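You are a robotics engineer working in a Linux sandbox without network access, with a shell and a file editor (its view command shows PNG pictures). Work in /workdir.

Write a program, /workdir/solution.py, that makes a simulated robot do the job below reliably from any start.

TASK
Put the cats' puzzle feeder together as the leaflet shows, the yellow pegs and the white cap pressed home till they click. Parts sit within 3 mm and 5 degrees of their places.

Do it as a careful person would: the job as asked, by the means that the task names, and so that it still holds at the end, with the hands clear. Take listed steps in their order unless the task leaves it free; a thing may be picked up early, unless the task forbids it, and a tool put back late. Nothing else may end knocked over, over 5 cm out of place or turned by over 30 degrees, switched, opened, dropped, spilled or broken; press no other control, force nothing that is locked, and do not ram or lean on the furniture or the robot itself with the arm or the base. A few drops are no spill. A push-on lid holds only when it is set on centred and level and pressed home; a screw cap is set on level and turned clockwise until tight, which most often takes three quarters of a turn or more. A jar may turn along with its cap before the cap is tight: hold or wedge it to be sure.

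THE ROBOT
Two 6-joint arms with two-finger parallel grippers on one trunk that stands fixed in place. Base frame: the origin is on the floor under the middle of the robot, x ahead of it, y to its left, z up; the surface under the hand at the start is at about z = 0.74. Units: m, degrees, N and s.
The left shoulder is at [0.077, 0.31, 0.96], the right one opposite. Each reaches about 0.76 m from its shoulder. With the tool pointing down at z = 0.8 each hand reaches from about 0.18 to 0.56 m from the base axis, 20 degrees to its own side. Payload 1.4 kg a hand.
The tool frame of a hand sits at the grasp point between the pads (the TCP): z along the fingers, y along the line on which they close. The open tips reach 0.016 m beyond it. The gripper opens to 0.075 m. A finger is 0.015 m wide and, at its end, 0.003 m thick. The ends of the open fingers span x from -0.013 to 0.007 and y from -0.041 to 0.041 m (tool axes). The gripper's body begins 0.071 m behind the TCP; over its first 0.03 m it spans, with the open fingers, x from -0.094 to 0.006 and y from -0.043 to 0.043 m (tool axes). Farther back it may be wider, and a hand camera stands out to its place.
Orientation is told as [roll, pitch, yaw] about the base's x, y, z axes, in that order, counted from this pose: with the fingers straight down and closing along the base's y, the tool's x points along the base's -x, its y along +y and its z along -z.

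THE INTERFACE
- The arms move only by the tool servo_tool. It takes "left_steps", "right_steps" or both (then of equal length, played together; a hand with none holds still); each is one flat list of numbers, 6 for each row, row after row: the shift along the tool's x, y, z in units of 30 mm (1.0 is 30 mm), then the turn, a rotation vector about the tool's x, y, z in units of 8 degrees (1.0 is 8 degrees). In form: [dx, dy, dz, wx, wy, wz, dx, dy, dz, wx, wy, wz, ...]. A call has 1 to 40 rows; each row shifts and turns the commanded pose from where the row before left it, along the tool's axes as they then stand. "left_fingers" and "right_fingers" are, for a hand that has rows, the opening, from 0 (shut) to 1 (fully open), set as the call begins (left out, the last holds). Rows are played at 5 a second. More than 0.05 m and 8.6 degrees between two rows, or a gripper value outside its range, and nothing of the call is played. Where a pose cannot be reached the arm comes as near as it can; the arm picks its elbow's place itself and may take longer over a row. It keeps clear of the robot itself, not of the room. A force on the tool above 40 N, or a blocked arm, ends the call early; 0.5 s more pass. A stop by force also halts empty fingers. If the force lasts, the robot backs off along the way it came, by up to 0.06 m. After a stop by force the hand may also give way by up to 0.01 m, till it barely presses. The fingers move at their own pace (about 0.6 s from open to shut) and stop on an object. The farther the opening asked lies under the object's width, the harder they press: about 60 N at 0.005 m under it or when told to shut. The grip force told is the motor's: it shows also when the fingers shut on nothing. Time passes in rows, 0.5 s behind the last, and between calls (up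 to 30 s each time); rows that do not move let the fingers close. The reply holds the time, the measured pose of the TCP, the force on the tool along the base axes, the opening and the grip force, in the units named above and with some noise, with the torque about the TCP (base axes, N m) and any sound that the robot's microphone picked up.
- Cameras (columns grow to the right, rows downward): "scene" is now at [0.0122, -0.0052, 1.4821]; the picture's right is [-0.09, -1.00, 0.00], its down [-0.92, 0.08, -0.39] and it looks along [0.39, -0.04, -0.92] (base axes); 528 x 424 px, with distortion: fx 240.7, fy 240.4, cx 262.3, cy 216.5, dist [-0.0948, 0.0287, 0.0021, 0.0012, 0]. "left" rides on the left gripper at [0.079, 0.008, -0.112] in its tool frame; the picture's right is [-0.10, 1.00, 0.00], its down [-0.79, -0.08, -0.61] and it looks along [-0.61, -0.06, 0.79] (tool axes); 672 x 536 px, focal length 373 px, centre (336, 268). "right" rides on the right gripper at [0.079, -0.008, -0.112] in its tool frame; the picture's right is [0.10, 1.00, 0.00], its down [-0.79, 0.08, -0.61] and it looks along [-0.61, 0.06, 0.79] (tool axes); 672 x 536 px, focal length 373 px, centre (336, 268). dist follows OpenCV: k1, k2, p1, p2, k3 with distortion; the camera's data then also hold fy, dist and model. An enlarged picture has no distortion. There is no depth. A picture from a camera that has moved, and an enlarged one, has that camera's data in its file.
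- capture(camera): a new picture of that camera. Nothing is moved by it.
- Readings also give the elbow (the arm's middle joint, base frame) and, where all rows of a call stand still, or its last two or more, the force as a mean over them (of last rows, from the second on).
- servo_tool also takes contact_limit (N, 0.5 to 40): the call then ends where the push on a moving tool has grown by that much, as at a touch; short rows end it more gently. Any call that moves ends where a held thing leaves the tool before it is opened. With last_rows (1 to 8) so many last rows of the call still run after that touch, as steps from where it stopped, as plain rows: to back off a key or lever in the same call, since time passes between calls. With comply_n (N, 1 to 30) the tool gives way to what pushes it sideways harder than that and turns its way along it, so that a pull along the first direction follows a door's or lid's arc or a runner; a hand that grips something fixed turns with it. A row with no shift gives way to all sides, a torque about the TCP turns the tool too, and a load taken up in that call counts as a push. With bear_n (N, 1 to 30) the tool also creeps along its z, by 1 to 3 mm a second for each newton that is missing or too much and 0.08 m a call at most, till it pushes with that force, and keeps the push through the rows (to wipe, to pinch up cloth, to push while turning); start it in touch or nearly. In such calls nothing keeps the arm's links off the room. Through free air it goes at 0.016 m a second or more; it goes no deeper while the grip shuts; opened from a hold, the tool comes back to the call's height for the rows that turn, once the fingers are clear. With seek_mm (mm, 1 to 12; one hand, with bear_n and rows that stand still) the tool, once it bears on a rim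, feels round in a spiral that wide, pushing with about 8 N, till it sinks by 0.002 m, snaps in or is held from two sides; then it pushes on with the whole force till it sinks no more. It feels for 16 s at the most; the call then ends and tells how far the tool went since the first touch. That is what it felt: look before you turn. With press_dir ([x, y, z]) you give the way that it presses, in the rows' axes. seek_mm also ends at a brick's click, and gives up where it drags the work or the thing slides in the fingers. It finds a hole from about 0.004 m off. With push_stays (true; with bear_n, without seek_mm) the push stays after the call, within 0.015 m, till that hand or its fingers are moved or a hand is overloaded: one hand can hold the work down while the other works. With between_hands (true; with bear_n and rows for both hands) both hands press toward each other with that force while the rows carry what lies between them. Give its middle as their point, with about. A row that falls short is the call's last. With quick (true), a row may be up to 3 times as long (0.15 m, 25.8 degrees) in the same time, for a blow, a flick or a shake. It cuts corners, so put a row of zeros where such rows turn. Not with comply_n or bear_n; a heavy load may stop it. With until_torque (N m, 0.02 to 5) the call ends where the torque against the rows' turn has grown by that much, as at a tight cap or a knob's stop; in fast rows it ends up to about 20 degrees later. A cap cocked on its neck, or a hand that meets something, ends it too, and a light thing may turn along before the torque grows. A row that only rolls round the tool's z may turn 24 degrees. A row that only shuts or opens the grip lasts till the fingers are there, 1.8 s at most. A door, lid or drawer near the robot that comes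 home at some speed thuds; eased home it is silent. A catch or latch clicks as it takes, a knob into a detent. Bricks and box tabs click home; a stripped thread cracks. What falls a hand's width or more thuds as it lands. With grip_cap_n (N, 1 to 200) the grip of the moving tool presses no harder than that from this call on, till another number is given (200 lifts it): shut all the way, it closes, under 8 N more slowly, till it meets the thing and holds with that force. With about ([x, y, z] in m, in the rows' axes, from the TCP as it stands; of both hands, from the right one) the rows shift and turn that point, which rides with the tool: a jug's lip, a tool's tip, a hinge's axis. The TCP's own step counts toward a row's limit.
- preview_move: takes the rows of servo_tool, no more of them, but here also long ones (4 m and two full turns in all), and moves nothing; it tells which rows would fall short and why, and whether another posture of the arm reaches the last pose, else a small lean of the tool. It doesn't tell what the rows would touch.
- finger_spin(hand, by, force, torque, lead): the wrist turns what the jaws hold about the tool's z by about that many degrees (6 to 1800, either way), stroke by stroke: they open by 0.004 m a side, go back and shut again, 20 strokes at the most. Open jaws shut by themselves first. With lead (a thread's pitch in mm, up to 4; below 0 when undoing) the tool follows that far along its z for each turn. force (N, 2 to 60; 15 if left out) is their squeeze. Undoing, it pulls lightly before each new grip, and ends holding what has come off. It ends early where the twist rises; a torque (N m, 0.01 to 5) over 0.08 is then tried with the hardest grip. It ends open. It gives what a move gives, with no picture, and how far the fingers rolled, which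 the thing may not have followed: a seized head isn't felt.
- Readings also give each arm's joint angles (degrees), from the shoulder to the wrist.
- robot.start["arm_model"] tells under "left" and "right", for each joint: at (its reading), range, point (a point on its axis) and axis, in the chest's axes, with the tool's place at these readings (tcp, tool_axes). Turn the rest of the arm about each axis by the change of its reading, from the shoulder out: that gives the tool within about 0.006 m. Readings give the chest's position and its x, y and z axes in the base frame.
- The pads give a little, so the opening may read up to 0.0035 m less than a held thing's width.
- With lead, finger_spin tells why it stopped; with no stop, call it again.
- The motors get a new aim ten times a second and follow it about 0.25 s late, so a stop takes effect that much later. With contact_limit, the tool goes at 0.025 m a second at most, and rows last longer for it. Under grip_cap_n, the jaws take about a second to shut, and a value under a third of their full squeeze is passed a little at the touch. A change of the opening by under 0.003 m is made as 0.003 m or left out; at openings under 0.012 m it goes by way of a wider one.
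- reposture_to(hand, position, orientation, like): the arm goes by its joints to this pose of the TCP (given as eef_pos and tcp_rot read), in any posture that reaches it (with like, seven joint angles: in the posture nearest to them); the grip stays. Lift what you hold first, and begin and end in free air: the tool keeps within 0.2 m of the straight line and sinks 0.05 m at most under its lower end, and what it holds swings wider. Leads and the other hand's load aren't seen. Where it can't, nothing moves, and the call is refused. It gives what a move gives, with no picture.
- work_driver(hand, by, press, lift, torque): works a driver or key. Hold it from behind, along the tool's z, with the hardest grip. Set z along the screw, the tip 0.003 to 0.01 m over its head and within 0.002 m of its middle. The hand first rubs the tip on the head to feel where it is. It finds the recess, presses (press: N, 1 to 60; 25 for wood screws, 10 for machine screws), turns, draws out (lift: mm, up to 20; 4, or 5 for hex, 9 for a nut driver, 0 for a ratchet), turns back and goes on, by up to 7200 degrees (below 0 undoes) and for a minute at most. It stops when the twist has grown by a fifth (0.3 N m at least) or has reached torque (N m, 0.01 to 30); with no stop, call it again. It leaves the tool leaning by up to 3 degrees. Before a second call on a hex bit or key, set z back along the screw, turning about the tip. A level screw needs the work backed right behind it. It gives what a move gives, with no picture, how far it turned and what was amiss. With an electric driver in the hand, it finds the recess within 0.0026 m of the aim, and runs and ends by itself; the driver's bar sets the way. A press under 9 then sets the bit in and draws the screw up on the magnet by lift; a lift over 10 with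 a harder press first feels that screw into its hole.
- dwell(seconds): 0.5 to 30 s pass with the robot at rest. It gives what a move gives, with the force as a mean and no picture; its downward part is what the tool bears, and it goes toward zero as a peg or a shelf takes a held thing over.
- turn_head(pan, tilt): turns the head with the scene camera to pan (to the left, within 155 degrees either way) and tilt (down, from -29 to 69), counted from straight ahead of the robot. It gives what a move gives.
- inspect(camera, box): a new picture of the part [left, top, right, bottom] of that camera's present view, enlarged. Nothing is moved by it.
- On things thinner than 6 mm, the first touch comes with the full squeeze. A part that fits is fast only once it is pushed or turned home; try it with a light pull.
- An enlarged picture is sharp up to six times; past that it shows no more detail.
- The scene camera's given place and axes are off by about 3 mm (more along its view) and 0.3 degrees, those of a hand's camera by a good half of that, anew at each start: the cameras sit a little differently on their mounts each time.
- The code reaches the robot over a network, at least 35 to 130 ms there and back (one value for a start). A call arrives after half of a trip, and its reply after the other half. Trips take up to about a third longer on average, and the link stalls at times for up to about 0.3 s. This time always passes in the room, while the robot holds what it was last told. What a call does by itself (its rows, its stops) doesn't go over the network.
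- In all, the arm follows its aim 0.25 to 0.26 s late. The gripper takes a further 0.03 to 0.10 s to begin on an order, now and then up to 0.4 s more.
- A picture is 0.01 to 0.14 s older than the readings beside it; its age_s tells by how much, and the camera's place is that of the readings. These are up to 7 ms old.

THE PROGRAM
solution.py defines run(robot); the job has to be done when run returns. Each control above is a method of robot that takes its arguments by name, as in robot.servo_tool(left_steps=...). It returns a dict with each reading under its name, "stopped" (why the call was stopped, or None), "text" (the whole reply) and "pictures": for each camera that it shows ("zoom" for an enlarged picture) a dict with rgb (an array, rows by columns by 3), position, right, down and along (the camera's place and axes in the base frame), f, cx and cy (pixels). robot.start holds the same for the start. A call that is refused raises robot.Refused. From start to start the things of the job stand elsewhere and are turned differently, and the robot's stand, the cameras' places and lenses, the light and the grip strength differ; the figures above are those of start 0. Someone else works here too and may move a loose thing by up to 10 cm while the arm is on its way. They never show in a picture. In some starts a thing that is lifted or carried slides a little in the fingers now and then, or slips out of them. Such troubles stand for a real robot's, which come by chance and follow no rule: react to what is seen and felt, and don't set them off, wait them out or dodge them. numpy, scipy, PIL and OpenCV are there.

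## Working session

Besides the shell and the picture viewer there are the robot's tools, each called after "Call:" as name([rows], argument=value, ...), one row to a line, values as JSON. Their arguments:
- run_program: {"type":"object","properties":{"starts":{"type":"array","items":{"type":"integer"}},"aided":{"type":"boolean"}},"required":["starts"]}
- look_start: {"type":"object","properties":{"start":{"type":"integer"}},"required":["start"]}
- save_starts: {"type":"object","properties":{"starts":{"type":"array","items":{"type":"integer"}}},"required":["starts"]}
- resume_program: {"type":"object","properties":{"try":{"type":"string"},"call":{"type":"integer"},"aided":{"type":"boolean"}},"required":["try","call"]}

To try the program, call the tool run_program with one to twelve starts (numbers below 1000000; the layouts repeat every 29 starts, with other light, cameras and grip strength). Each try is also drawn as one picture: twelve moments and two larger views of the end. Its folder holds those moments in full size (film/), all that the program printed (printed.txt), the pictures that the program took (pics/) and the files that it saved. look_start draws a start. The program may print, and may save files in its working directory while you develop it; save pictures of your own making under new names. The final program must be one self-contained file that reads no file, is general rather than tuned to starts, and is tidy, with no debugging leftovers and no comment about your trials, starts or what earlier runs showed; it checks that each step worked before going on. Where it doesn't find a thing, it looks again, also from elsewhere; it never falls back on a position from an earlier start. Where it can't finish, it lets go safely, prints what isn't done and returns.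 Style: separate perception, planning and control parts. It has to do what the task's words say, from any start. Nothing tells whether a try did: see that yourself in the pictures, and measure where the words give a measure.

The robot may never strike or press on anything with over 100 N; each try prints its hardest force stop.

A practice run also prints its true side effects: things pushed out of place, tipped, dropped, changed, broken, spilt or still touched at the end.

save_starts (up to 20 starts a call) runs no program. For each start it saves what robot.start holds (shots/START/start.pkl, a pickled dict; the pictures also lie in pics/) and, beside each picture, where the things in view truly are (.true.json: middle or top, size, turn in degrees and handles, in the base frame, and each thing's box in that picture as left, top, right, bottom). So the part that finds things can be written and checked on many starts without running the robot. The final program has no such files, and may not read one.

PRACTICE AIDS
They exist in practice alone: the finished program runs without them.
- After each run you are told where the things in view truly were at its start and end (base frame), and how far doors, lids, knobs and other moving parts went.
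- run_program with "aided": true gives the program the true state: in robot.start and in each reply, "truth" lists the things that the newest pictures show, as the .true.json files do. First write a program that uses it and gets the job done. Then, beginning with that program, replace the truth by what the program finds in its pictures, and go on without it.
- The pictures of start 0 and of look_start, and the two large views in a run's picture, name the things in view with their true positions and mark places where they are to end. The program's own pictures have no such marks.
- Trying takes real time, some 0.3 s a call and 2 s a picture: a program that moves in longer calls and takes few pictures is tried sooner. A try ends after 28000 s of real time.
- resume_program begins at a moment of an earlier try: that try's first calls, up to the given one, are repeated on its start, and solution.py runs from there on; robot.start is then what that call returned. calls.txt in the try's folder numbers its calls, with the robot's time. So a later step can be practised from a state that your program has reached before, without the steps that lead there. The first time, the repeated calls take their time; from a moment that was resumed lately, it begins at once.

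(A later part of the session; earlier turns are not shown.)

Call:
run_program(starts=[5000,5001,5002,5003,5004,5005,5006,5007,5008,5009,5010,5011])

```text
start 5000: the program ran to its end; ended at 821 s after 806 calls; force stops 0; side effects: none; picture: runs/060_start5000/film.png
truly, at the start (base frame, m): puzzle board middle [0.437, -0.086, 0.773], turned -172.0 degrees; treat cup middle [0.46, 0.262, 0.764], turned 177.0 degrees; cup lid middle [0.334, 0.253, 0.754], turned -114.0 degrees; treat cup middle [0.576, 0.229, 0.764], turned -80.0 degrees; cup lid middle [0.483, 0.407, 0.754], turned -159.0 degrees; treat cup middle [0.605, 0.415, 0.758], turned 55.0 degrees; cup lid middle [0.56, 0.318, 0.76], turned 105.0 degrees; paw tunnel middle [0.563, -0.406, 0.773], turned -86.0 degrees; paddle spinner middle [0.454, -0.469, 0.76], turned 108.0 degrees; puzzle peg middle [0.436, -0.374, 0.753], turned -150.0 degrees; puzzle peg middle [0.563, -0.258, 0.747], turned 72.0 degrees; puzzle peg middle [0.685, -0.332, 0.747], turned -13.0 degrees; puzzle peg middle [0.54, -0.518, 0.748], turned 58.0 degrees; axle cap middle [0.345, -0.423, 0.749], turned 86.0 degrees; cup board middle [0.53, 0.275, 0.743], turned -90.0 degrees; spinner board middle [0.531, -0.385, 0.75], turned -93.0 degrees
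truly, at the end (base frame, m): puzzle board middle [0.352, -0.05, 0.773], turned 168.0 degrees; treat cup middle [0.429, -0.121, 0.77], turned 118.0 degrees; cup lid middle [0.43, -0.12, 0.795], turned -152.0 degrees; treat cup middle [0.34, -0.104, 0.77], turned -132.0 degrees; cup lid middle [0.253, -0.085, 0.795], turned 147.0 degrees; treat cup middle [0.254, -0.085, 0.77], turned -42.0 degrees; cup lid middle [0.34, -0.104, 0.795], turned -21.0 degrees; paw tunnel middle [0.46, -0.024, 0.784], turned -12.0 degrees; paddle spinner middle [0.266, 0.015, 0.78], turned 123.0 degrees; puzzle peg middle [0.395, 0.017, 0.784], turned 173.0 degrees; puzzle peg middle [0.384, -0.034, 0.783], turned -157.0 degrees; puzzle peg middle [0.344, 0.028, 0.783], turned -171.0 degrees; puzzle peg middle [0.333, -0.023, 0.783], turned -110.0 degrees; axle cap middle [0.266, 0.015, 0.805], turned -169.0 degrees
The feeder is put together.

start 5001: the program ran to its end; ended at 804 s after 822 calls; force stops 1, the hardest at 40 N; side effects: none; picture: runs/060_start5001/film.png
truly, at the start (base frame, m): puzzle board middle [0.434, 0.07, 0.773], turned -19.0 degrees; treat cup middle [0.39, 0.264, 0.758], turned -81.0 degrees; cup lid middle [0.273, 0.347, 0.754], turned 131.0 degrees; treat cup middle [0.541, 0.355, 0.764], turned 27.0 degrees; cup lid middle [0.541, 0.451, 0.76], turned -120.0 degrees; treat cup middle [0.613, 0.335, 0.764], turned -90.0 degrees; cup lid middle [0.613, 0.417, 0.76], turned -90.0 degrees; paw tunnel middle [0.617, -0.395, 0.767], turned 163.0 degrees; paddle spinner middle [0.522, -0.286, 0.76], turned -114.0 degrees; puzzle peg middle [0.442, -0.287, 0.753], turned 38.0 degrees; puzzle peg middle [0.586, -0.208,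 0.753], turned -89.0 degrees; puzzle peg middle [0.448, -0.357, 0.753], turned -64.0 degrees; axle cap middle [0.435, -0.32, 0.755], turned 0.0 degrees; spinner board middle [0.53, -0.285, 0.75], turned -90.0 degrees; cup board middle [0.53, 0.375, 0.743], turned -90.0 degrees
truly, at the end (base frame, m): puzzle board middle [0.403, 0.042, 0.773], turned -5.0 degrees; treat cup middle [0.408, 0.097, 0.77], turned -100.0 degrees; cup lid middle [0.407, 0.097, 0.795], turned 36.0 degrees; treat cup middle [0.498, 0.089, 0.77], turned -5.0 degrees; cup lid middle [0.498, 0.09, 0.795], turned -161.0 degrees; treat cup middle [0.318, 0.106, 0.77], turned -130.0 degrees; cup lid middle [0.317, 0.106, 0.795], turned -159.0 degrees; paw tunnel middle [0.299, 0.004, 0.784], turned 175.0 degrees; paddle spinner middle [0.496, -0.013, 0.78], turned -51.0 degrees; puzzle peg middle [0.425, 0.018, 0.783], turned -72.0 degrees; puzzle peg middle [0.373, 0.023, 0.783], turned -16.0 degrees; puzzle peg middle [0.368, -0.029, 0.783], turned 6.0 degrees; puzzle peg middle [0.42, -0.034, 0.783], turned -40.0 degrees; axle cap middle [0.497, -0.013, 0.805], turned 80.0 degrees
The feeder is put together.

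start 5002: the program ran to its end; ended at 760 s after 728 calls; force stops 0; side effects: none; picture: runs/060_start5002/film.png
truly, at the start (base frame, m): puzzle board middle [0.499, 0.04, 0.773], turned -24.0 degrees; treat cup middle [0.267, 0.262, 0.758], turned 126.0 degrees; cup lid middle [0.387, 0.492, 0.754], turned 3.0 degrees; treat cup middle [0.603, 0.418, 0.764], turned 96.0 degrees; cup lid middle [0.453, 0.423, 0.76], turned -179.0 degrees; treat cup middle [0.625, 0.344, 0.764], turned 72.0 degrees; cup lid middle [0.51, 0.515, 0.754], turned -55.0 degrees; paw tunnel middle [0.61, -0.325, 0.777], turned -90.0 degrees; paddle spinner middle [0.509, -0.368, 0.76], turned -125.0 degrees; puzzle peg middle [0.413, -0.253, 0.753], turned -3.0 degrees; puzzle peg middle [0.515, -0.208, 0.753], turned 96.0 degrees; puzzle peg middle [0.422, -0.341, 0.753], turned 67.0 degrees; puzzle peg middle [0.613, -0.276, 0.754], turned -113.0 degrees; axle cap middle [0.368, -0.328, 0.749], turned 68.0 degrees; spinner board middle [0.53, -0.289, 0.75], turned -90.0 degrees; cup board middle [0.536, 0.361, 0.743], turned -86.0 degrees
truly, at the end (base frame, m): puzzle board middle [0.403, 0.034, 0.773], turned -56.0 degrees; treat cup middle [0.397, 0.139, 0.77], turned 168.0 degrees; cup lid middle [0.396, 0.139, 0.795], turned -56.0 degrees; treat cup middle [0.449, 0.064, 0.77], turned 68.0 degrees; cup lid middle [0.501, -0.008, 0.795], turned 164.0 degrees; treat cup middle [0.501, -0.009, 0.77], turned 57.0 degrees; cup lid middle [0.449, 0.063, 0.795], turned -105.0 degrees; paw tunnel middle [0.307, 0.088, 0.784], turned -56.0 degrees; paddle spinner middle [0.421, -0.074, 0.78], turned -100.0 degrees; puzzle peg middle [0.369, 0.044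, 0.783], turned -177.0 degrees; puzzle peg middle [0.356, -0.028, 0.783], turned -165.0 degrees; puzzle peg middle [0.399, 0.001, 0.783], turned -49.0 degrees; puzzle peg middle [0.326, 0.015, 0.783], turned -132.0 degrees; axle cap middle [0.421, -0.073, 0.805], turned 107.0 degrees
Setback: the left hand doesn't see the cup where it was
The feeder is put together.

start 5003: the program ran to its end; ended at 903 s after 852 calls; force stops 0; side effects: none; picture: runs/060_start5003/film.png
truly, at the start (base frame, m): puzzle board middle [0.501, -0.063, 0.773], turned -150.0 degrees; treat cup middle [0.478, 0.17, 0.764], turned 100.0 degrees; cup lid middle [0.326, 0.282, 0.754], turned 180.0 degrees; treat cup middle [0.525, 0.364, 0.758], turned 84.0 degrees; cup lid middle [0.589, 0.223, 0.76], turned -87.0 degrees; treat cup middle [0.628, 0.362, 0.758], turned -110.0 degrees; cup lid middle [0.566, 0.289, 0.76], turned 8.0 degrees; paw tunnel middle [0.678, -0.423, 0.777], turned -49.0 degrees; paddle spinner middle [0.576, -0.483, 0.76], turned 102.0 degrees; puzzle peg middle [0.407, -0.353, 0.747], turned 165.0 degrees; puzzle peg middle [0.482, -0.531, 0.753], turned 13.0 degrees; puzzle peg middle [0.602, -0.39, 0.777], turned 2.0 degrees; puzzle peg middle [0.725, -0.501, 0.748], turned -17.0 degrees; axle cap middle [0.37, -0.471, 0.749], turned 133.0 degrees; cup board middle [0.58, 0.225, 0.743], turned -90.0 degrees; spinner board middle [0.573, -0.443, 0.75], turned -88.0 degrees
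truly, at the end (base frame, m): puzzle board middle [0.375, -0.054, 0.773], turned -171.0 degrees; treat cup middle [0.384, -0.108, 0.77], turned 85.0 degrees; cup lid middle [0.385, -0.108, 0.795], turned 163.0 degrees; treat cup middle [0.473, -0.094, 0.77], turned 67.0 degrees; cup lid middle [0.473, -0.093, 0.795], turned -108.0 degrees; treat cup middle [0.295, -0.123, 0.77], turned 84.0 degrees; cup lid middle [0.295, -0.123, 0.795], turned -54.0 degrees; paw tunnel middle [0.466, 0.009, 0.784], turned 9.0 degrees; paddle spinner middle [0.27, -0.024, 0.78], turned -126.0 degrees; puzzle peg middle [0.39, 0.024, 0.783], turned -56.0 degrees; puzzle peg middle [0.347, -0.036, 0.783], turned -35.0 degrees; puzzle peg middle [0.399, -0.028, 0.783], turned 87.0 degrees; puzzle peg middle [0.339, 0.016, 0.783], turned 169.0 degrees; axle cap middle [0.271, -0.024, 0.805], turned -167.0 degrees
Setback: the right arm was stopped: stopped in row 21 (right hand): the held thing left the tool; the commanded pose is now the measured one
The feeder is put together.

start 5004: the program ran to its end; ended at 833 s after 789 calls; force stops 0; side effects: none; picture: runs/060_start5004/film.png
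truly, at the start (base frame, m): puzzle board middle [0.468, 0.069, 0.773], turned 10.0 degrees; treat cup middle [0.354, 0.287, 0.758], turned -146.0 degrees; cup lid middle [0.303, 0.427, 0.754], turned -167.0 degrees; treat cup middle [0.485, 0.398, 0.764], turned 8.0 degrees; cup lid middle [0.46, 0.514, 0.754], turned 105.0 degrees; treat cup middle [0.613, 0.335, 0.764], turned -90.0 degrees; paw tunnel middle [0.657, -0.194, 0.77], turned -4.0 degrees; paddle spinner middle [0.508, -0.349, 0.76], turned -120.0 degrees; puzzle peg middle [0.342, -0.235, 0.747], turned 104.0 degrees; puzzle peg middle [0.604, -0.171, 0.747], turned -120.0 degrees; puzzle peg middle [0.652, -0.366, 0.753], turned 93.0 degrees; puzzle peg middle [0.495, -0.175, 0.748], turned -94.0 degrees; axle cap middle [0.323, -0.312, 0.749], turned 167.0 degrees; spinner board middle [0.53, -0.285, 0.75], turned -90.0 degrees; cup board middle [0.53, 0.375, 0.743], turned -90.0 degrees
truly, at the end (base frame, m): puzzle board middle [0.406, 0.042, 0.773], turned -4.0 degrees; treat cup middle [0.409, 0.097, 0.77], turned 175.0 degrees; cup lid middle [0.409, 0.097, 0.795], turned 108.0 degrees; treat cup middle [0.5, 0.092, 0.77], turned -36.0 degrees; cup lid middle [0.501, 0.092, 0.795], turned 53.0 degrees; treat cup middle [0.319, 0.103, 0.77], turned -149.0 degrees; cup lid middle [0.318, 0.104, 0.795], turned -24.0 degrees; paw tunnel middle [0.303, 0.0, 0.784], turned -4.0 degrees; paddle spinner middle [0.501, -0.01, 0.78], turned -48.0 degrees; puzzle peg middle [0.425, -0.034, 0.783], turned -56.0 degrees; puzzle peg middle [0.373, -0.03, 0.783], turned -42.0 degrees; puzzle peg middle [0.376, 0.022, 0.783], turned -120.0 degrees; puzzle peg middle [0.428, 0.019, 0.783], turned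 70.0 degrees; axle cap middle [0.501, -0.01, 0.805], turned -64.0 degrees
Setback: the right hand doesn't see the peg where it was
The feeder is put together.

start 5005: the program ran to its end; ended at 881 s after 822 calls; force stops 0; side effects: none; picture: runs/060_start5005/film.png
truly, at the start (base frame, m): puzzle board middle [0.466, -0.01, 0.773], turned 36.0 degrees; treat cup middle [0.396, 0.277, 0.762], turned 135.0 degrees; cup lid middle [0.39, 0.431, 0.754], turned 12.0 degrees; treat cup middle [0.469, 0.301, 0.764], turned 85.0 degrees; treat cup middle [0.516, 0.417, 0.762], turned 67.0 degrees; cup lid middle [0.594, 0.472, 0.754], turned 99.0 degrees; paw tunnel middle [0.665, -0.391, 0.77], turned -74.0 degrees; paddle spinner middle [0.515, -0.37, 0.76], turned -45.0 degrees; puzzle peg middle [0.335, -0.308, 0.747], turned 141.0 degrees; puzzle peg middle [0.687, -0.295, 0.747], turned -6.0 degrees; puzzle peg middle [0.537, -0.234, 0.747], turned 79.0 degrees; puzzle peg middle [0.62, -0.283, 0.777], turned 0.0 degrees; axle cap middle [0.301, -0.367, 0.749], turned -138.0 degrees; cup board middle [0.53, 0.325, 0.743], turned -90.0 degrees; spinner board middle [0.53, -0.335, 0.75], turned -90.0 degrees
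truly, at the end (base frame, m): puzzle board middle [0.343, -0.016, 0.773], turned 82.0 degrees; treat cup middle [0.287, -0.008, 0.77], turned 72.0 degrees; cup lid middle [0.276, -0.096, 0.795], turned -66.0 degrees; treat cup middle [0.276, -0.097, 0.77], turned 19.0 degrees; cup lid middle [0.286, -0.008, 0.795], turned 153.0 degrees; treat cup middle [0.302, 0.08, 0.77], turned -84.0 degrees; cup lid middle [0.301, 0.08, 0.795], turned 28.0 degrees; paw tunnel middle [0.376, -0.122, 0.784], turned -98.0 degrees; paddle spinner middle [0.402, 0.074, 0.78], turned 37.0 degrees; puzzle peg middle [0.419, -0.003, 0.783], turned -52.0 degrees; puzzle peg middle [0.368, 0.005, 0.783], turned -64.0 degrees; puzzle peg middle [0.361, -0.047, 0.783], turned -93.0 degrees; puzzle peg middle [0.412, -0.054, 0.784], turned -9.0 degrees; axle cap middle [0.402, 0.074, 0.805], turned -65.0 degrees
The feeder is put together.

start 5006: the program ran to its end; ended at 784 s after 757 calls; force stops 0; side effects: none; picture: runs/060_start5006/film.png
truly, at the start (base frame, m): puzzle board middle [0.444, 0.036, 0.773], turned 85.0 degrees; treat cup middle [0.36, 0.284, 0.758], turned -11.0 degrees; cup lid middle [0.411, 0.378, 0.76], turned 145.0 degrees; treat cup middle [0.508, 0.295, 0.764], turned -110.0 degrees; cup lid middle [0.511, 0.466, 0.754], turned -71.0 degrees; treat cup middle [0.616, 0.295, 0.764], turned -89.0 degrees; cup lid middle [0.596, 0.369, 0.76], turned 171.0 degrees; paw tunnel middle [0.712, -0.445, 0.768], turned 67.0 degrees; paddle spinner middle [0.521, -0.401, 0.76], turned 31.0 degrees; puzzle peg middle [0.371, -0.317, 0.747], turned 136.0 degrees; puzzle peg middle [0.525, -0.241, 0.747], turned 98.0 degrees; puzzle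 peg middle [0.578, -0.242, 0.747], turned 102.0 degrees; puzzle peg middle [0.605, -0.265, 0.753], turned 94.0 degrees; axle cap middle [0.445, -0.378, 0.755], turned 0.0 degrees; cup board middle [0.532, 0.333, 0.743], turned -89.0 degrees; spinner board middle [0.541, -0.343, 0.75], turned -90.0 degrees
truly, at the end (base frame, m): puzzle board middle [0.355, 0.005, 0.773], turned 111.0 degrees; treat cup middle [0.305, -0.014, 0.77], turned -69.0 degrees; cup lid middle [0.306, -0.015, 0.795], turned 67.0 degrees; treat cup middle [0.336, -0.099, 0.77], turned -169.0 degrees; cup lid middle [0.336, -0.098, 0.795], turned -151.0 degrees; treat cup middle [0.271, 0.07, 0.77], turned -168.0 degrees; cup lid middle [0.271, 0.07, 0.795], turned 72.0 degrees; paw tunnel middle [0.436, -0.071, 0.784], turned 111.0 degrees; paddle spinner middle [0.364, 0.113, 0.78], turned 65.0 degrees; puzzle peg middle [0.434, 0.005, 0.783], turned -174.0 degrees; puzzle peg middle [0.386, -0.013, 0.783], turned -126.0 degrees; puzzle peg middle [0.416, 0.054, 0.783], turned -107.0 degrees; puzzle peg middle [0.367, 0.036, 0.783], turned -154.0 degrees; axle cap middle [0.364, 0.113, 0.805], turned 143.0 degrees
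The feeder is put together.

start 5007: the program ran to its end; ended at 949 s after 812 calls; force stops 1, the hardest at 40 N; side effects: none; picture: runs/060_start5007/film.png
truly, at the start (base frame, m): puzzle board middle [0.471, 0.076, 0.773], turned 38.0 degrees; treat cup middle [0.303, 0.321, 0.758], turned 19.0 degrees; cup lid middle [0.373, 0.445, 0.754], turned -107.0 degrees; treat cup middle [0.467, 0.499, 0.758], turned 165.0 degrees; cup lid middle [0.629, 0.472, 0.757], turned -86.0 degrees; treat cup middle [0.572, 0.332, 0.764], turned -7.0 degrees; cup lid middle [0.552, 0.492, 0.754], turned 19.0 degrees; paw tunnel middle [0.666, -0.373, 0.767], turned 44.0 degrees; paddle spinner middle [0.521, -0.328, 0.76], turned -41.0 degrees; puzzle peg middle [0.346, -0.218, 0.747], turned -123.0 degrees; puzzle peg middle [0.603, -0.268, 0.753], turned -81.0 degrees; puzzle peg middle [0.522, -0.214, 0.753], turned -80.0 degrees; puzzle peg middle [0.671, -0.239, 0.75], turned 82.0 degrees; axle cap middle [0.302, -0.316, 0.749], turned -13.0 degrees; cup board middle [0.53, 0.375, 0.743], turned -90.0 degrees; spinner board middle [0.534, -0.292, 0.75], turned -86.0 degrees
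truly, at the end (base frame, m): puzzle board middle [0.376, -0.01, 0.773], turned 22.0 degrees; treat cup middle [0.272, 0.007, 0.77], turned -39.0 degrees; cup lid middle [0.44, 0.075, 0.795], turned -163.0 degrees; treat cup middle [0.355, 0.042, 0.77], turned 94.0 degrees; cup lid middle [0.271, 0.007, 0.795], turned 152.0 degrees; treat cup middle [0.44, 0.075, 0.77], turned -39.0 degrees; cup lid middle [0.356, 0.044, 0.795], turned -23.0 degrees; paw tunnel middle [0.301, -0.091, 0.784], turned 22.0 degrees; paddle spinner middle [0.484, -0.016, 0.78], turned -23.0 degrees; puzzle peg middle [0.426, -0.069, 0.783], turned 7.0 degrees; puzzle peg middle [0.378, -0.089, 0.783], turned -71.0 degrees; puzzle peg middle [0.358, -0.04, 0.783], turned -133.0 degrees; puzzle peg middle [0.407, -0.02, 0.783], turned -151.0 degrees; axle cap middle [0.484, -0.016, 0.805], turned 24.0 degrees
Setback: the right fingers shut to 0.0000 m instead of 0.0160 m
The feeder is put together.

start 5008: the program ran to its end; ended at 832 s after 782 calls; force stops 0; side effects: none; picture: runs/060_start5008/film.png
truly, at the start (base frame, m): puzzle board middle [0.446, 0.077, 0.773], turned 84.0 degrees; treat cup middle [0.271, 0.275, 0.758], turned -101.0 degrees; cup lid middle [0.434, 0.464, 0.759], turned -109.0 degrees; treat cup middle [0.53, 0.335, 0.764], turned -90.0 degrees; cup lid middle [0.536, 0.518, 0.754], turned 41.0 degrees; treat cup middle [0.613, 0.335, 0.764], turned -90.0 degrees; cup lid middle [0.629, 0.404, 0.76], turned -177.0 degrees; paw tunnel middle [0.61, -0.32, 0.777], turned -90.0 degrees; paddle spinner middle [0.515, -0.32, 0.76], turned -45.0 degrees; puzzle peg middle [0.368, -0.23, 0.747], turned 130.0 degrees; puzzle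 peg middle [0.549, -0.18, 0.747], turned 65.0 degrees; puzzle peg middle [0.499, -0.177, 0.747], turned -98.0 degrees; puzzle peg middle [0.644, -0.269, 0.753], turned -109.0 degrees; axle cap middle [0.431, -0.303, 0.755], turned 46.0 degrees; spinner board middle [0.53, -0.285, 0.75], turned -90.0 degrees; cup board middle [0.53, 0.375, 0.743], turned -90.0 degrees
truly, at the end (base frame, m): puzzle board middle [0.342, 0.016, 0.773], turned 116.0 degrees; treat cup middle [0.292, -0.008, 0.77], turned -94.0 degrees; cup lid middle [0.292, -0.007, 0.795], turned 118.0 degrees; treat cup middle [0.332, -0.089, 0.77], turned -138.0 degrees; cup lid middle [0.331, -0.089, 0.795], turned -34.0 degrees; treat cup middle [0.253, 0.072, 0.77], turned -178.0 degrees; cup lid middle [0.252, 0.073, 0.795], turned 61.0 degrees; paw tunnel middle [0.428, -0.053, 0.784], turned -64.0 degrees; paddle spinner middle [0.34, 0.124, 0.78], turned -19.0 degrees; puzzle peg middle [0.42, 0.023, 0.783], turned -18.0 degrees; puzzle peg middle [0.398, 0.07, 0.783], turned -24.0 degrees; puzzle peg middle [0.374, 0.0, 0.783], turned 82.0 degrees; puzzle peg middle [0.351, 0.047, 0.783], turned -28.0 degrees; axle cap middle [0.34, 0.124, 0.805], turned 156.0 degrees
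The feeder is put together.

start 5009: the program ran to its end; ended at 956 s after 925 calls; force stops 1, the hardest at 40 N; side effects: none; picture: runs/060_start5009/film.png
truly, at the start (base frame, m): puzzle board middle [0.513, -0.135, 0.773], turned 33.0 degrees; treat cup middle [0.457, 0.111, 0.764], turned 150.0 degrees; cup lid middle [0.325, 0.248, 0.754], turned -156.0 degrees; treat cup middle [0.47, 0.324, 0.758], turned 167.0 degrees; cup lid middle [0.584, 0.325, 0.754], turned 173.0 degrees; treat cup middle [0.615, 0.129, 0.764], turned -92.0 degrees; cup lid middle [0.539, 0.191, 0.76], turned -121.0 degrees; paw tunnel middle [0.671, -0.572, 0.771], turned 45.0 degrees; paddle spinner middle [0.508, -0.533, 0.76], turned -49.0 degrees; puzzle peg middle [0.38, -0.396, 0.747], turned -68.0 degrees; puzzle peg middle [0.645, -0.474, 0.753], turned 106.0 degrees; puzzle peg middle [0.607, -0.403, 0.747], turned 60.0 degrees; puzzle peg middle [0.645, -0.427, 0.753], turned -158.0 degrees; axle cap middle [0.429, -0.527, 0.755], turned -4.0 degrees; spinner board middle [0.526, -0.499, 0.75], turned -94.0 degrees; cup board middle [0.533, 0.171, 0.743], turned -92.0 degrees
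truly, at the end (base frame, m): puzzle board middle [0.377, -0.042, 0.773], turned -10.0 degrees; treat cup middle [0.388, 0.012, 0.77], turned 145.0 degrees; cup lid middle [0.388, 0.012, 0.795], turned -180.0 degrees; treat cup middle [0.475, -0.005, 0.77], turned 139.0 degrees; cup lid middle [0.299, 0.029, 0.795], turned 111.0 degrees; treat cup middle [0.299, 0.028, 0.77], turned -158.0 degrees; cup lid middle [0.474, -0.005, 0.795], turned -148.0 degrees; paw tunnel middle [0.269, -0.071, 0.784], turned 170.0 degrees; paddle spinner middle [0.465, -0.105, 0.78], turned -56.0 degrees; puzzle peg middle [0.387, -0.119, 0.783], turned 75.0 degrees; puzzle peg middle [0.345, -0.058, 0.783], turned -65.0 degrees; puzzle peg middle [0.336, -0.11, 0.783], turned 25.0 degrees; puzzle peg middle [0.397, -0.068, 0.783], turned -55.0 degrees; axle cap middle [0.465, -0.105, 0.805], turned 56.0 degrees
Setback: the right hand doesn't see the peg where it was
Setback: the left arm was stopped: stopped in row 3 (left hand): the force on the tool passed its limit at 40 N (the readings are from after the stop); the commanded pose is now the measured one
The feeder is put together.

start 5010: the program ran to its end; ended at 822 s after 811 calls; force stops 0; side effects: none; picture: runs/060_start5010/film.png
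truly, at the start (base frame, m): puzzle board middle [0.504, 0.099, 0.773], turned 5.0 degrees; treat cup middle [0.31, 0.27, 0.758], turned -97.0 degrees; cup lid middle [0.3, 0.454, 0.754], turned -162.0 degrees; treat cup middle [0.53, 0.335, 0.764], turned -90.0 degrees; cup lid middle [0.617, 0.505, 0.754], turned 110.0 degrees; treat cup middle [0.62, 0.39, 0.764], turned 170.0 degrees; cup lid middle [0.491, 0.522, 0.754], turned 118.0 degrees; paw tunnel middle [0.632, -0.387, 0.767], turned -175.0 degrees; paddle spinner middle [0.43, -0.337, 0.76], turned 97.0 degrees; puzzle peg middle [0.343, -0.238, 0.747], turned -109.0 degrees; puzzle peg middle [0.598, -0.266, 0.753], turned -72.0 degrees; puzzle peg middle [0.685, -0.27, 0.747], turned 156.0 degrees; puzzle peg middle [0.556, -0.208, 0.753], turned -104.0 degrees; axle cap middle [0.27, -0.301, 0.749], turned -17.0 degrees; cup board middle [0.53, 0.375, 0.743], turned -90.0 degrees; spinner board middle [0.525, -0.283, 0.75], turned -92.0 degrees
truly, at the end (base frame, m): puzzle board middle [0.413, 0.026, 0.773], turned -27.0 degrees; treat cup middle [0.438, 0.075, 0.77], turned -63.0 degrees; cup lid middle [0.438, 0.076, 0.795], turned 122.0 degrees; treat cup middle [0.518, 0.035, 0.77], turned -107.0 degrees; cup lid middle [0.356, 0.117, 0.795], turned 97.0 degrees; treat cup middle [0.357, 0.116, 0.77], turned 160.0 degrees; cup lid middle [0.517, 0.035, 0.795], turned 69.0 degrees; paw tunnel middle [0.302, 0.029, 0.784], turned -28.0 degrees; paddle spinner middle [0.479, -0.06, 0.78], turned -162.0 degrees; puzzle peg middle [0.401, -0.051, 0.783], turned -22.0 degrees; puzzle peg middle [0.354, -0.027, 0.783], turned -45.0 degrees; puzzle peg middle [0.378, 0.019, 0.783], turned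 88.0 degrees; puzzle peg middle [0.425, -0.004, 0.783], turned -141.0 degrees; axle cap middle [0.48, -0.059, 0.805], turned 90.0 degrees
Setback: the left hand doesn't see the cup where it was
The feeder is put together.

start 5011: the program ran to its end; ended at 791 s after 756 calls; force stops 0; side effects: none; picture: runs/060_start5011/film.png
truly, at the start (base frame, m): puzzle board middle [0.473, -0.167, 0.773], turned 158.0 degrees; treat cup middle [0.464, 0.237, 0.764], turned 26.0 degrees; cup lid middle [0.306, 0.317, 0.754], turned 139.0 degrees; treat cup middle [0.539, 0.267, 0.764], turned 20.0 degrees; cup lid middle [0.462, 0.35, 0.754], turned -130.0 degrees; treat cup middle [0.574, 0.356, 0.758], turned -164.0 degrees; cup lid middle [0.618, 0.221, 0.76], turned -58.0 degrees; paw tunnel middle [0.61, -0.47, 0.777], turned -90.0 degrees; paddle spinner middle [0.5, -0.456, 0.76], turned -81.0 degrees; puzzle peg middle [0.416, -0.361, 0.754], turned -51.0 degrees; puzzle peg middle [0.395, -0.499, 0.752], turned -106.0 degrees; puzzle peg middle [0.619, -0.355, 0.753], turned -97.0 degrees; puzzle peg middle [0.609, -0.416, 0.753], turned -108.0 degrees; axle cap middle [0.29, -0.449, 0.749], turned -31.0 degrees; spinner board middle [0.53, -0.435, 0.75], turned -90.0 degrees; cup board middle [0.53, 0.225, 0.743], turned -90.0 degrees
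truly, at the end (base frame, m): puzzle board middle [0.322, -0.064, 0.773], turned 89.0 degrees; treat cup middle [0.268, 0.027, 0.77], turned -38.0 degrees; cup lid middle [0.269, -0.064, 0.795], turned 74.0 degrees; treat cup middle [0.266, -0.153, 0.77], turned -61.0 degrees; cup lid middle [0.267, -0.153, 0.795], turned -178.0 degrees; treat cup middle [0.268, -0.063, 0.77], turned 109.0 degrees; cup lid middle [0.268, 0.027, 0.795], turned -135.0 degrees; paw tunnel middle [0.368, -0.165, 0.784], turned -91.0 degrees; paddle spinner middle [0.369, 0.033, 0.78], turned 44.0 degrees; puzzle peg middle [0.344, -0.093, 0.783], turned -5.0 degrees; puzzle peg middle [0.395, -0.094, 0.783], turned -81.0 degrees; puzzle peg middle [0.396, -0.041, 0.783], turned 114.0 degrees; puzzle peg middle [0.344, -0.04, 0.783], turned -176.0 degrees; axle cap middle [0.37, 0.033, 0.805], turned 107.0 degrees
Setback: the right arm was stopped: stopped in row 17 (right hand): the held thing left the tool; the commanded pose is now the measured one
The feeder is put together.
```

View /workdir/runs/060_start5009/film.png

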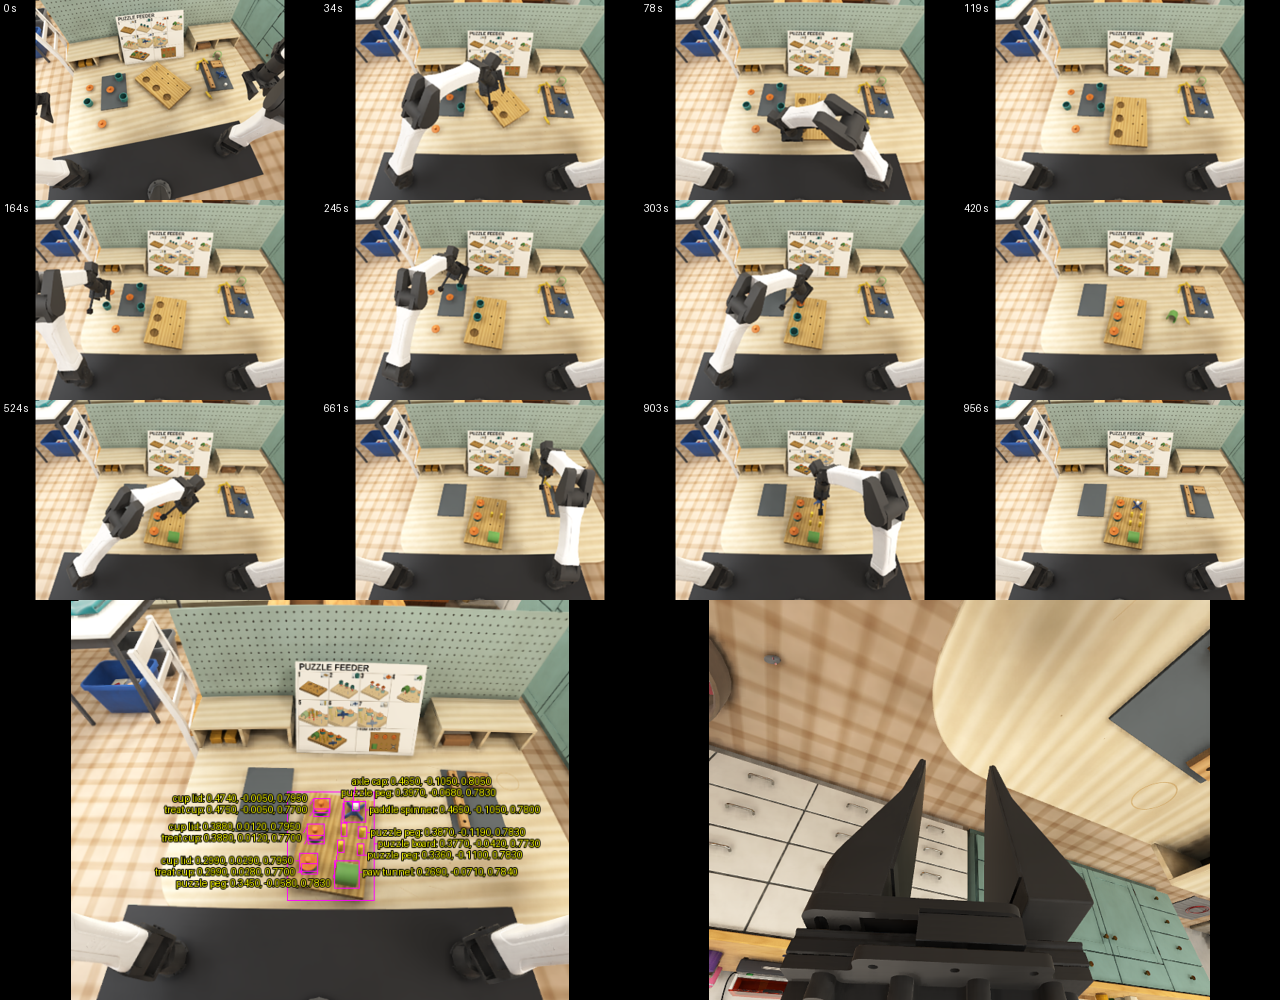

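```bash
cd /workdir; cat runs/060_start5009/printed.txt; sed -n 81,92p src/c_things.py; sed -n 140,152p src/c_things.py; grep -c . runs/060_start5009/calls.txt
```

```text
Setback: the right hand doesn't see the peg where it was
Setback: the left arm was stopped: stopped in row 3 (left hand): the force on the tool passed its limit at 40 N (the readings are from after the stop); the commanded pose is now the measured one
The feeder is put together.
# The board's frame lies under its middle, with x along the row of wells.
BOARD_HALF, BOARD_TOP = np.array([0.15, 0.10]), 0.026
WELLS = [(-0.09, 0.055), (0.0, 0.055), (0.09, 0.055)]
PEG_HOLES = [(-0.028, -0.022), (0.024, -0.022), (-0.028, -0.074), (0.024, -0.074)]
TUNNEL_HOLES = [(-0.1215, -0.048), (-0.0785, -0.048)]
AXLE = (0.098, -0.046)
WELL_RADIUS, PEG_HOLE_RADIUS, TUNNEL_HOLE_RADIUS = 0.0237, 0.00475, 0.00395
AXLE_PIECE = lathe((4, 26), (4, 65), (3, 66), middle=AXLE, count=16)
BOARD_PIECE = box_corners((*-BOARD_HALF, 0), (*BOARD_HALF, BOARD_TOP))

TABLE, TABLE_WIDTH = 0.74, 1.2


def seats(kind, middles, z, yaw=0):
    sunk = -1 if kind in (SPINNER, CAP) else kind.depth
    return [Part(kind, pose(rot(Z, yaw), (*middle, z)), sunk=sunk) for middle in middles]


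# Where the parts end, in the board's frame and in the leaflet's order.
SEATS = (seats(CUP, WELLS, 0.030) + seats(LID, WELLS, 0.055) + seats(TUNNEL, [np.mean(TUNNEL_HOLES, 0)], 0.043)
         + seats(PEG, PEG_HOLES, 0.043) + seats(SPINNER, [AXLE], 0.0405, 45) + seats(CAP, [AXLE], 0.065))

RACK_PLACES = seats(PEG, [(x, 0.052) for x in (-0.09, -0.03, 0.03, 0.09)], 0.037)  # in their tray's frame


925
```

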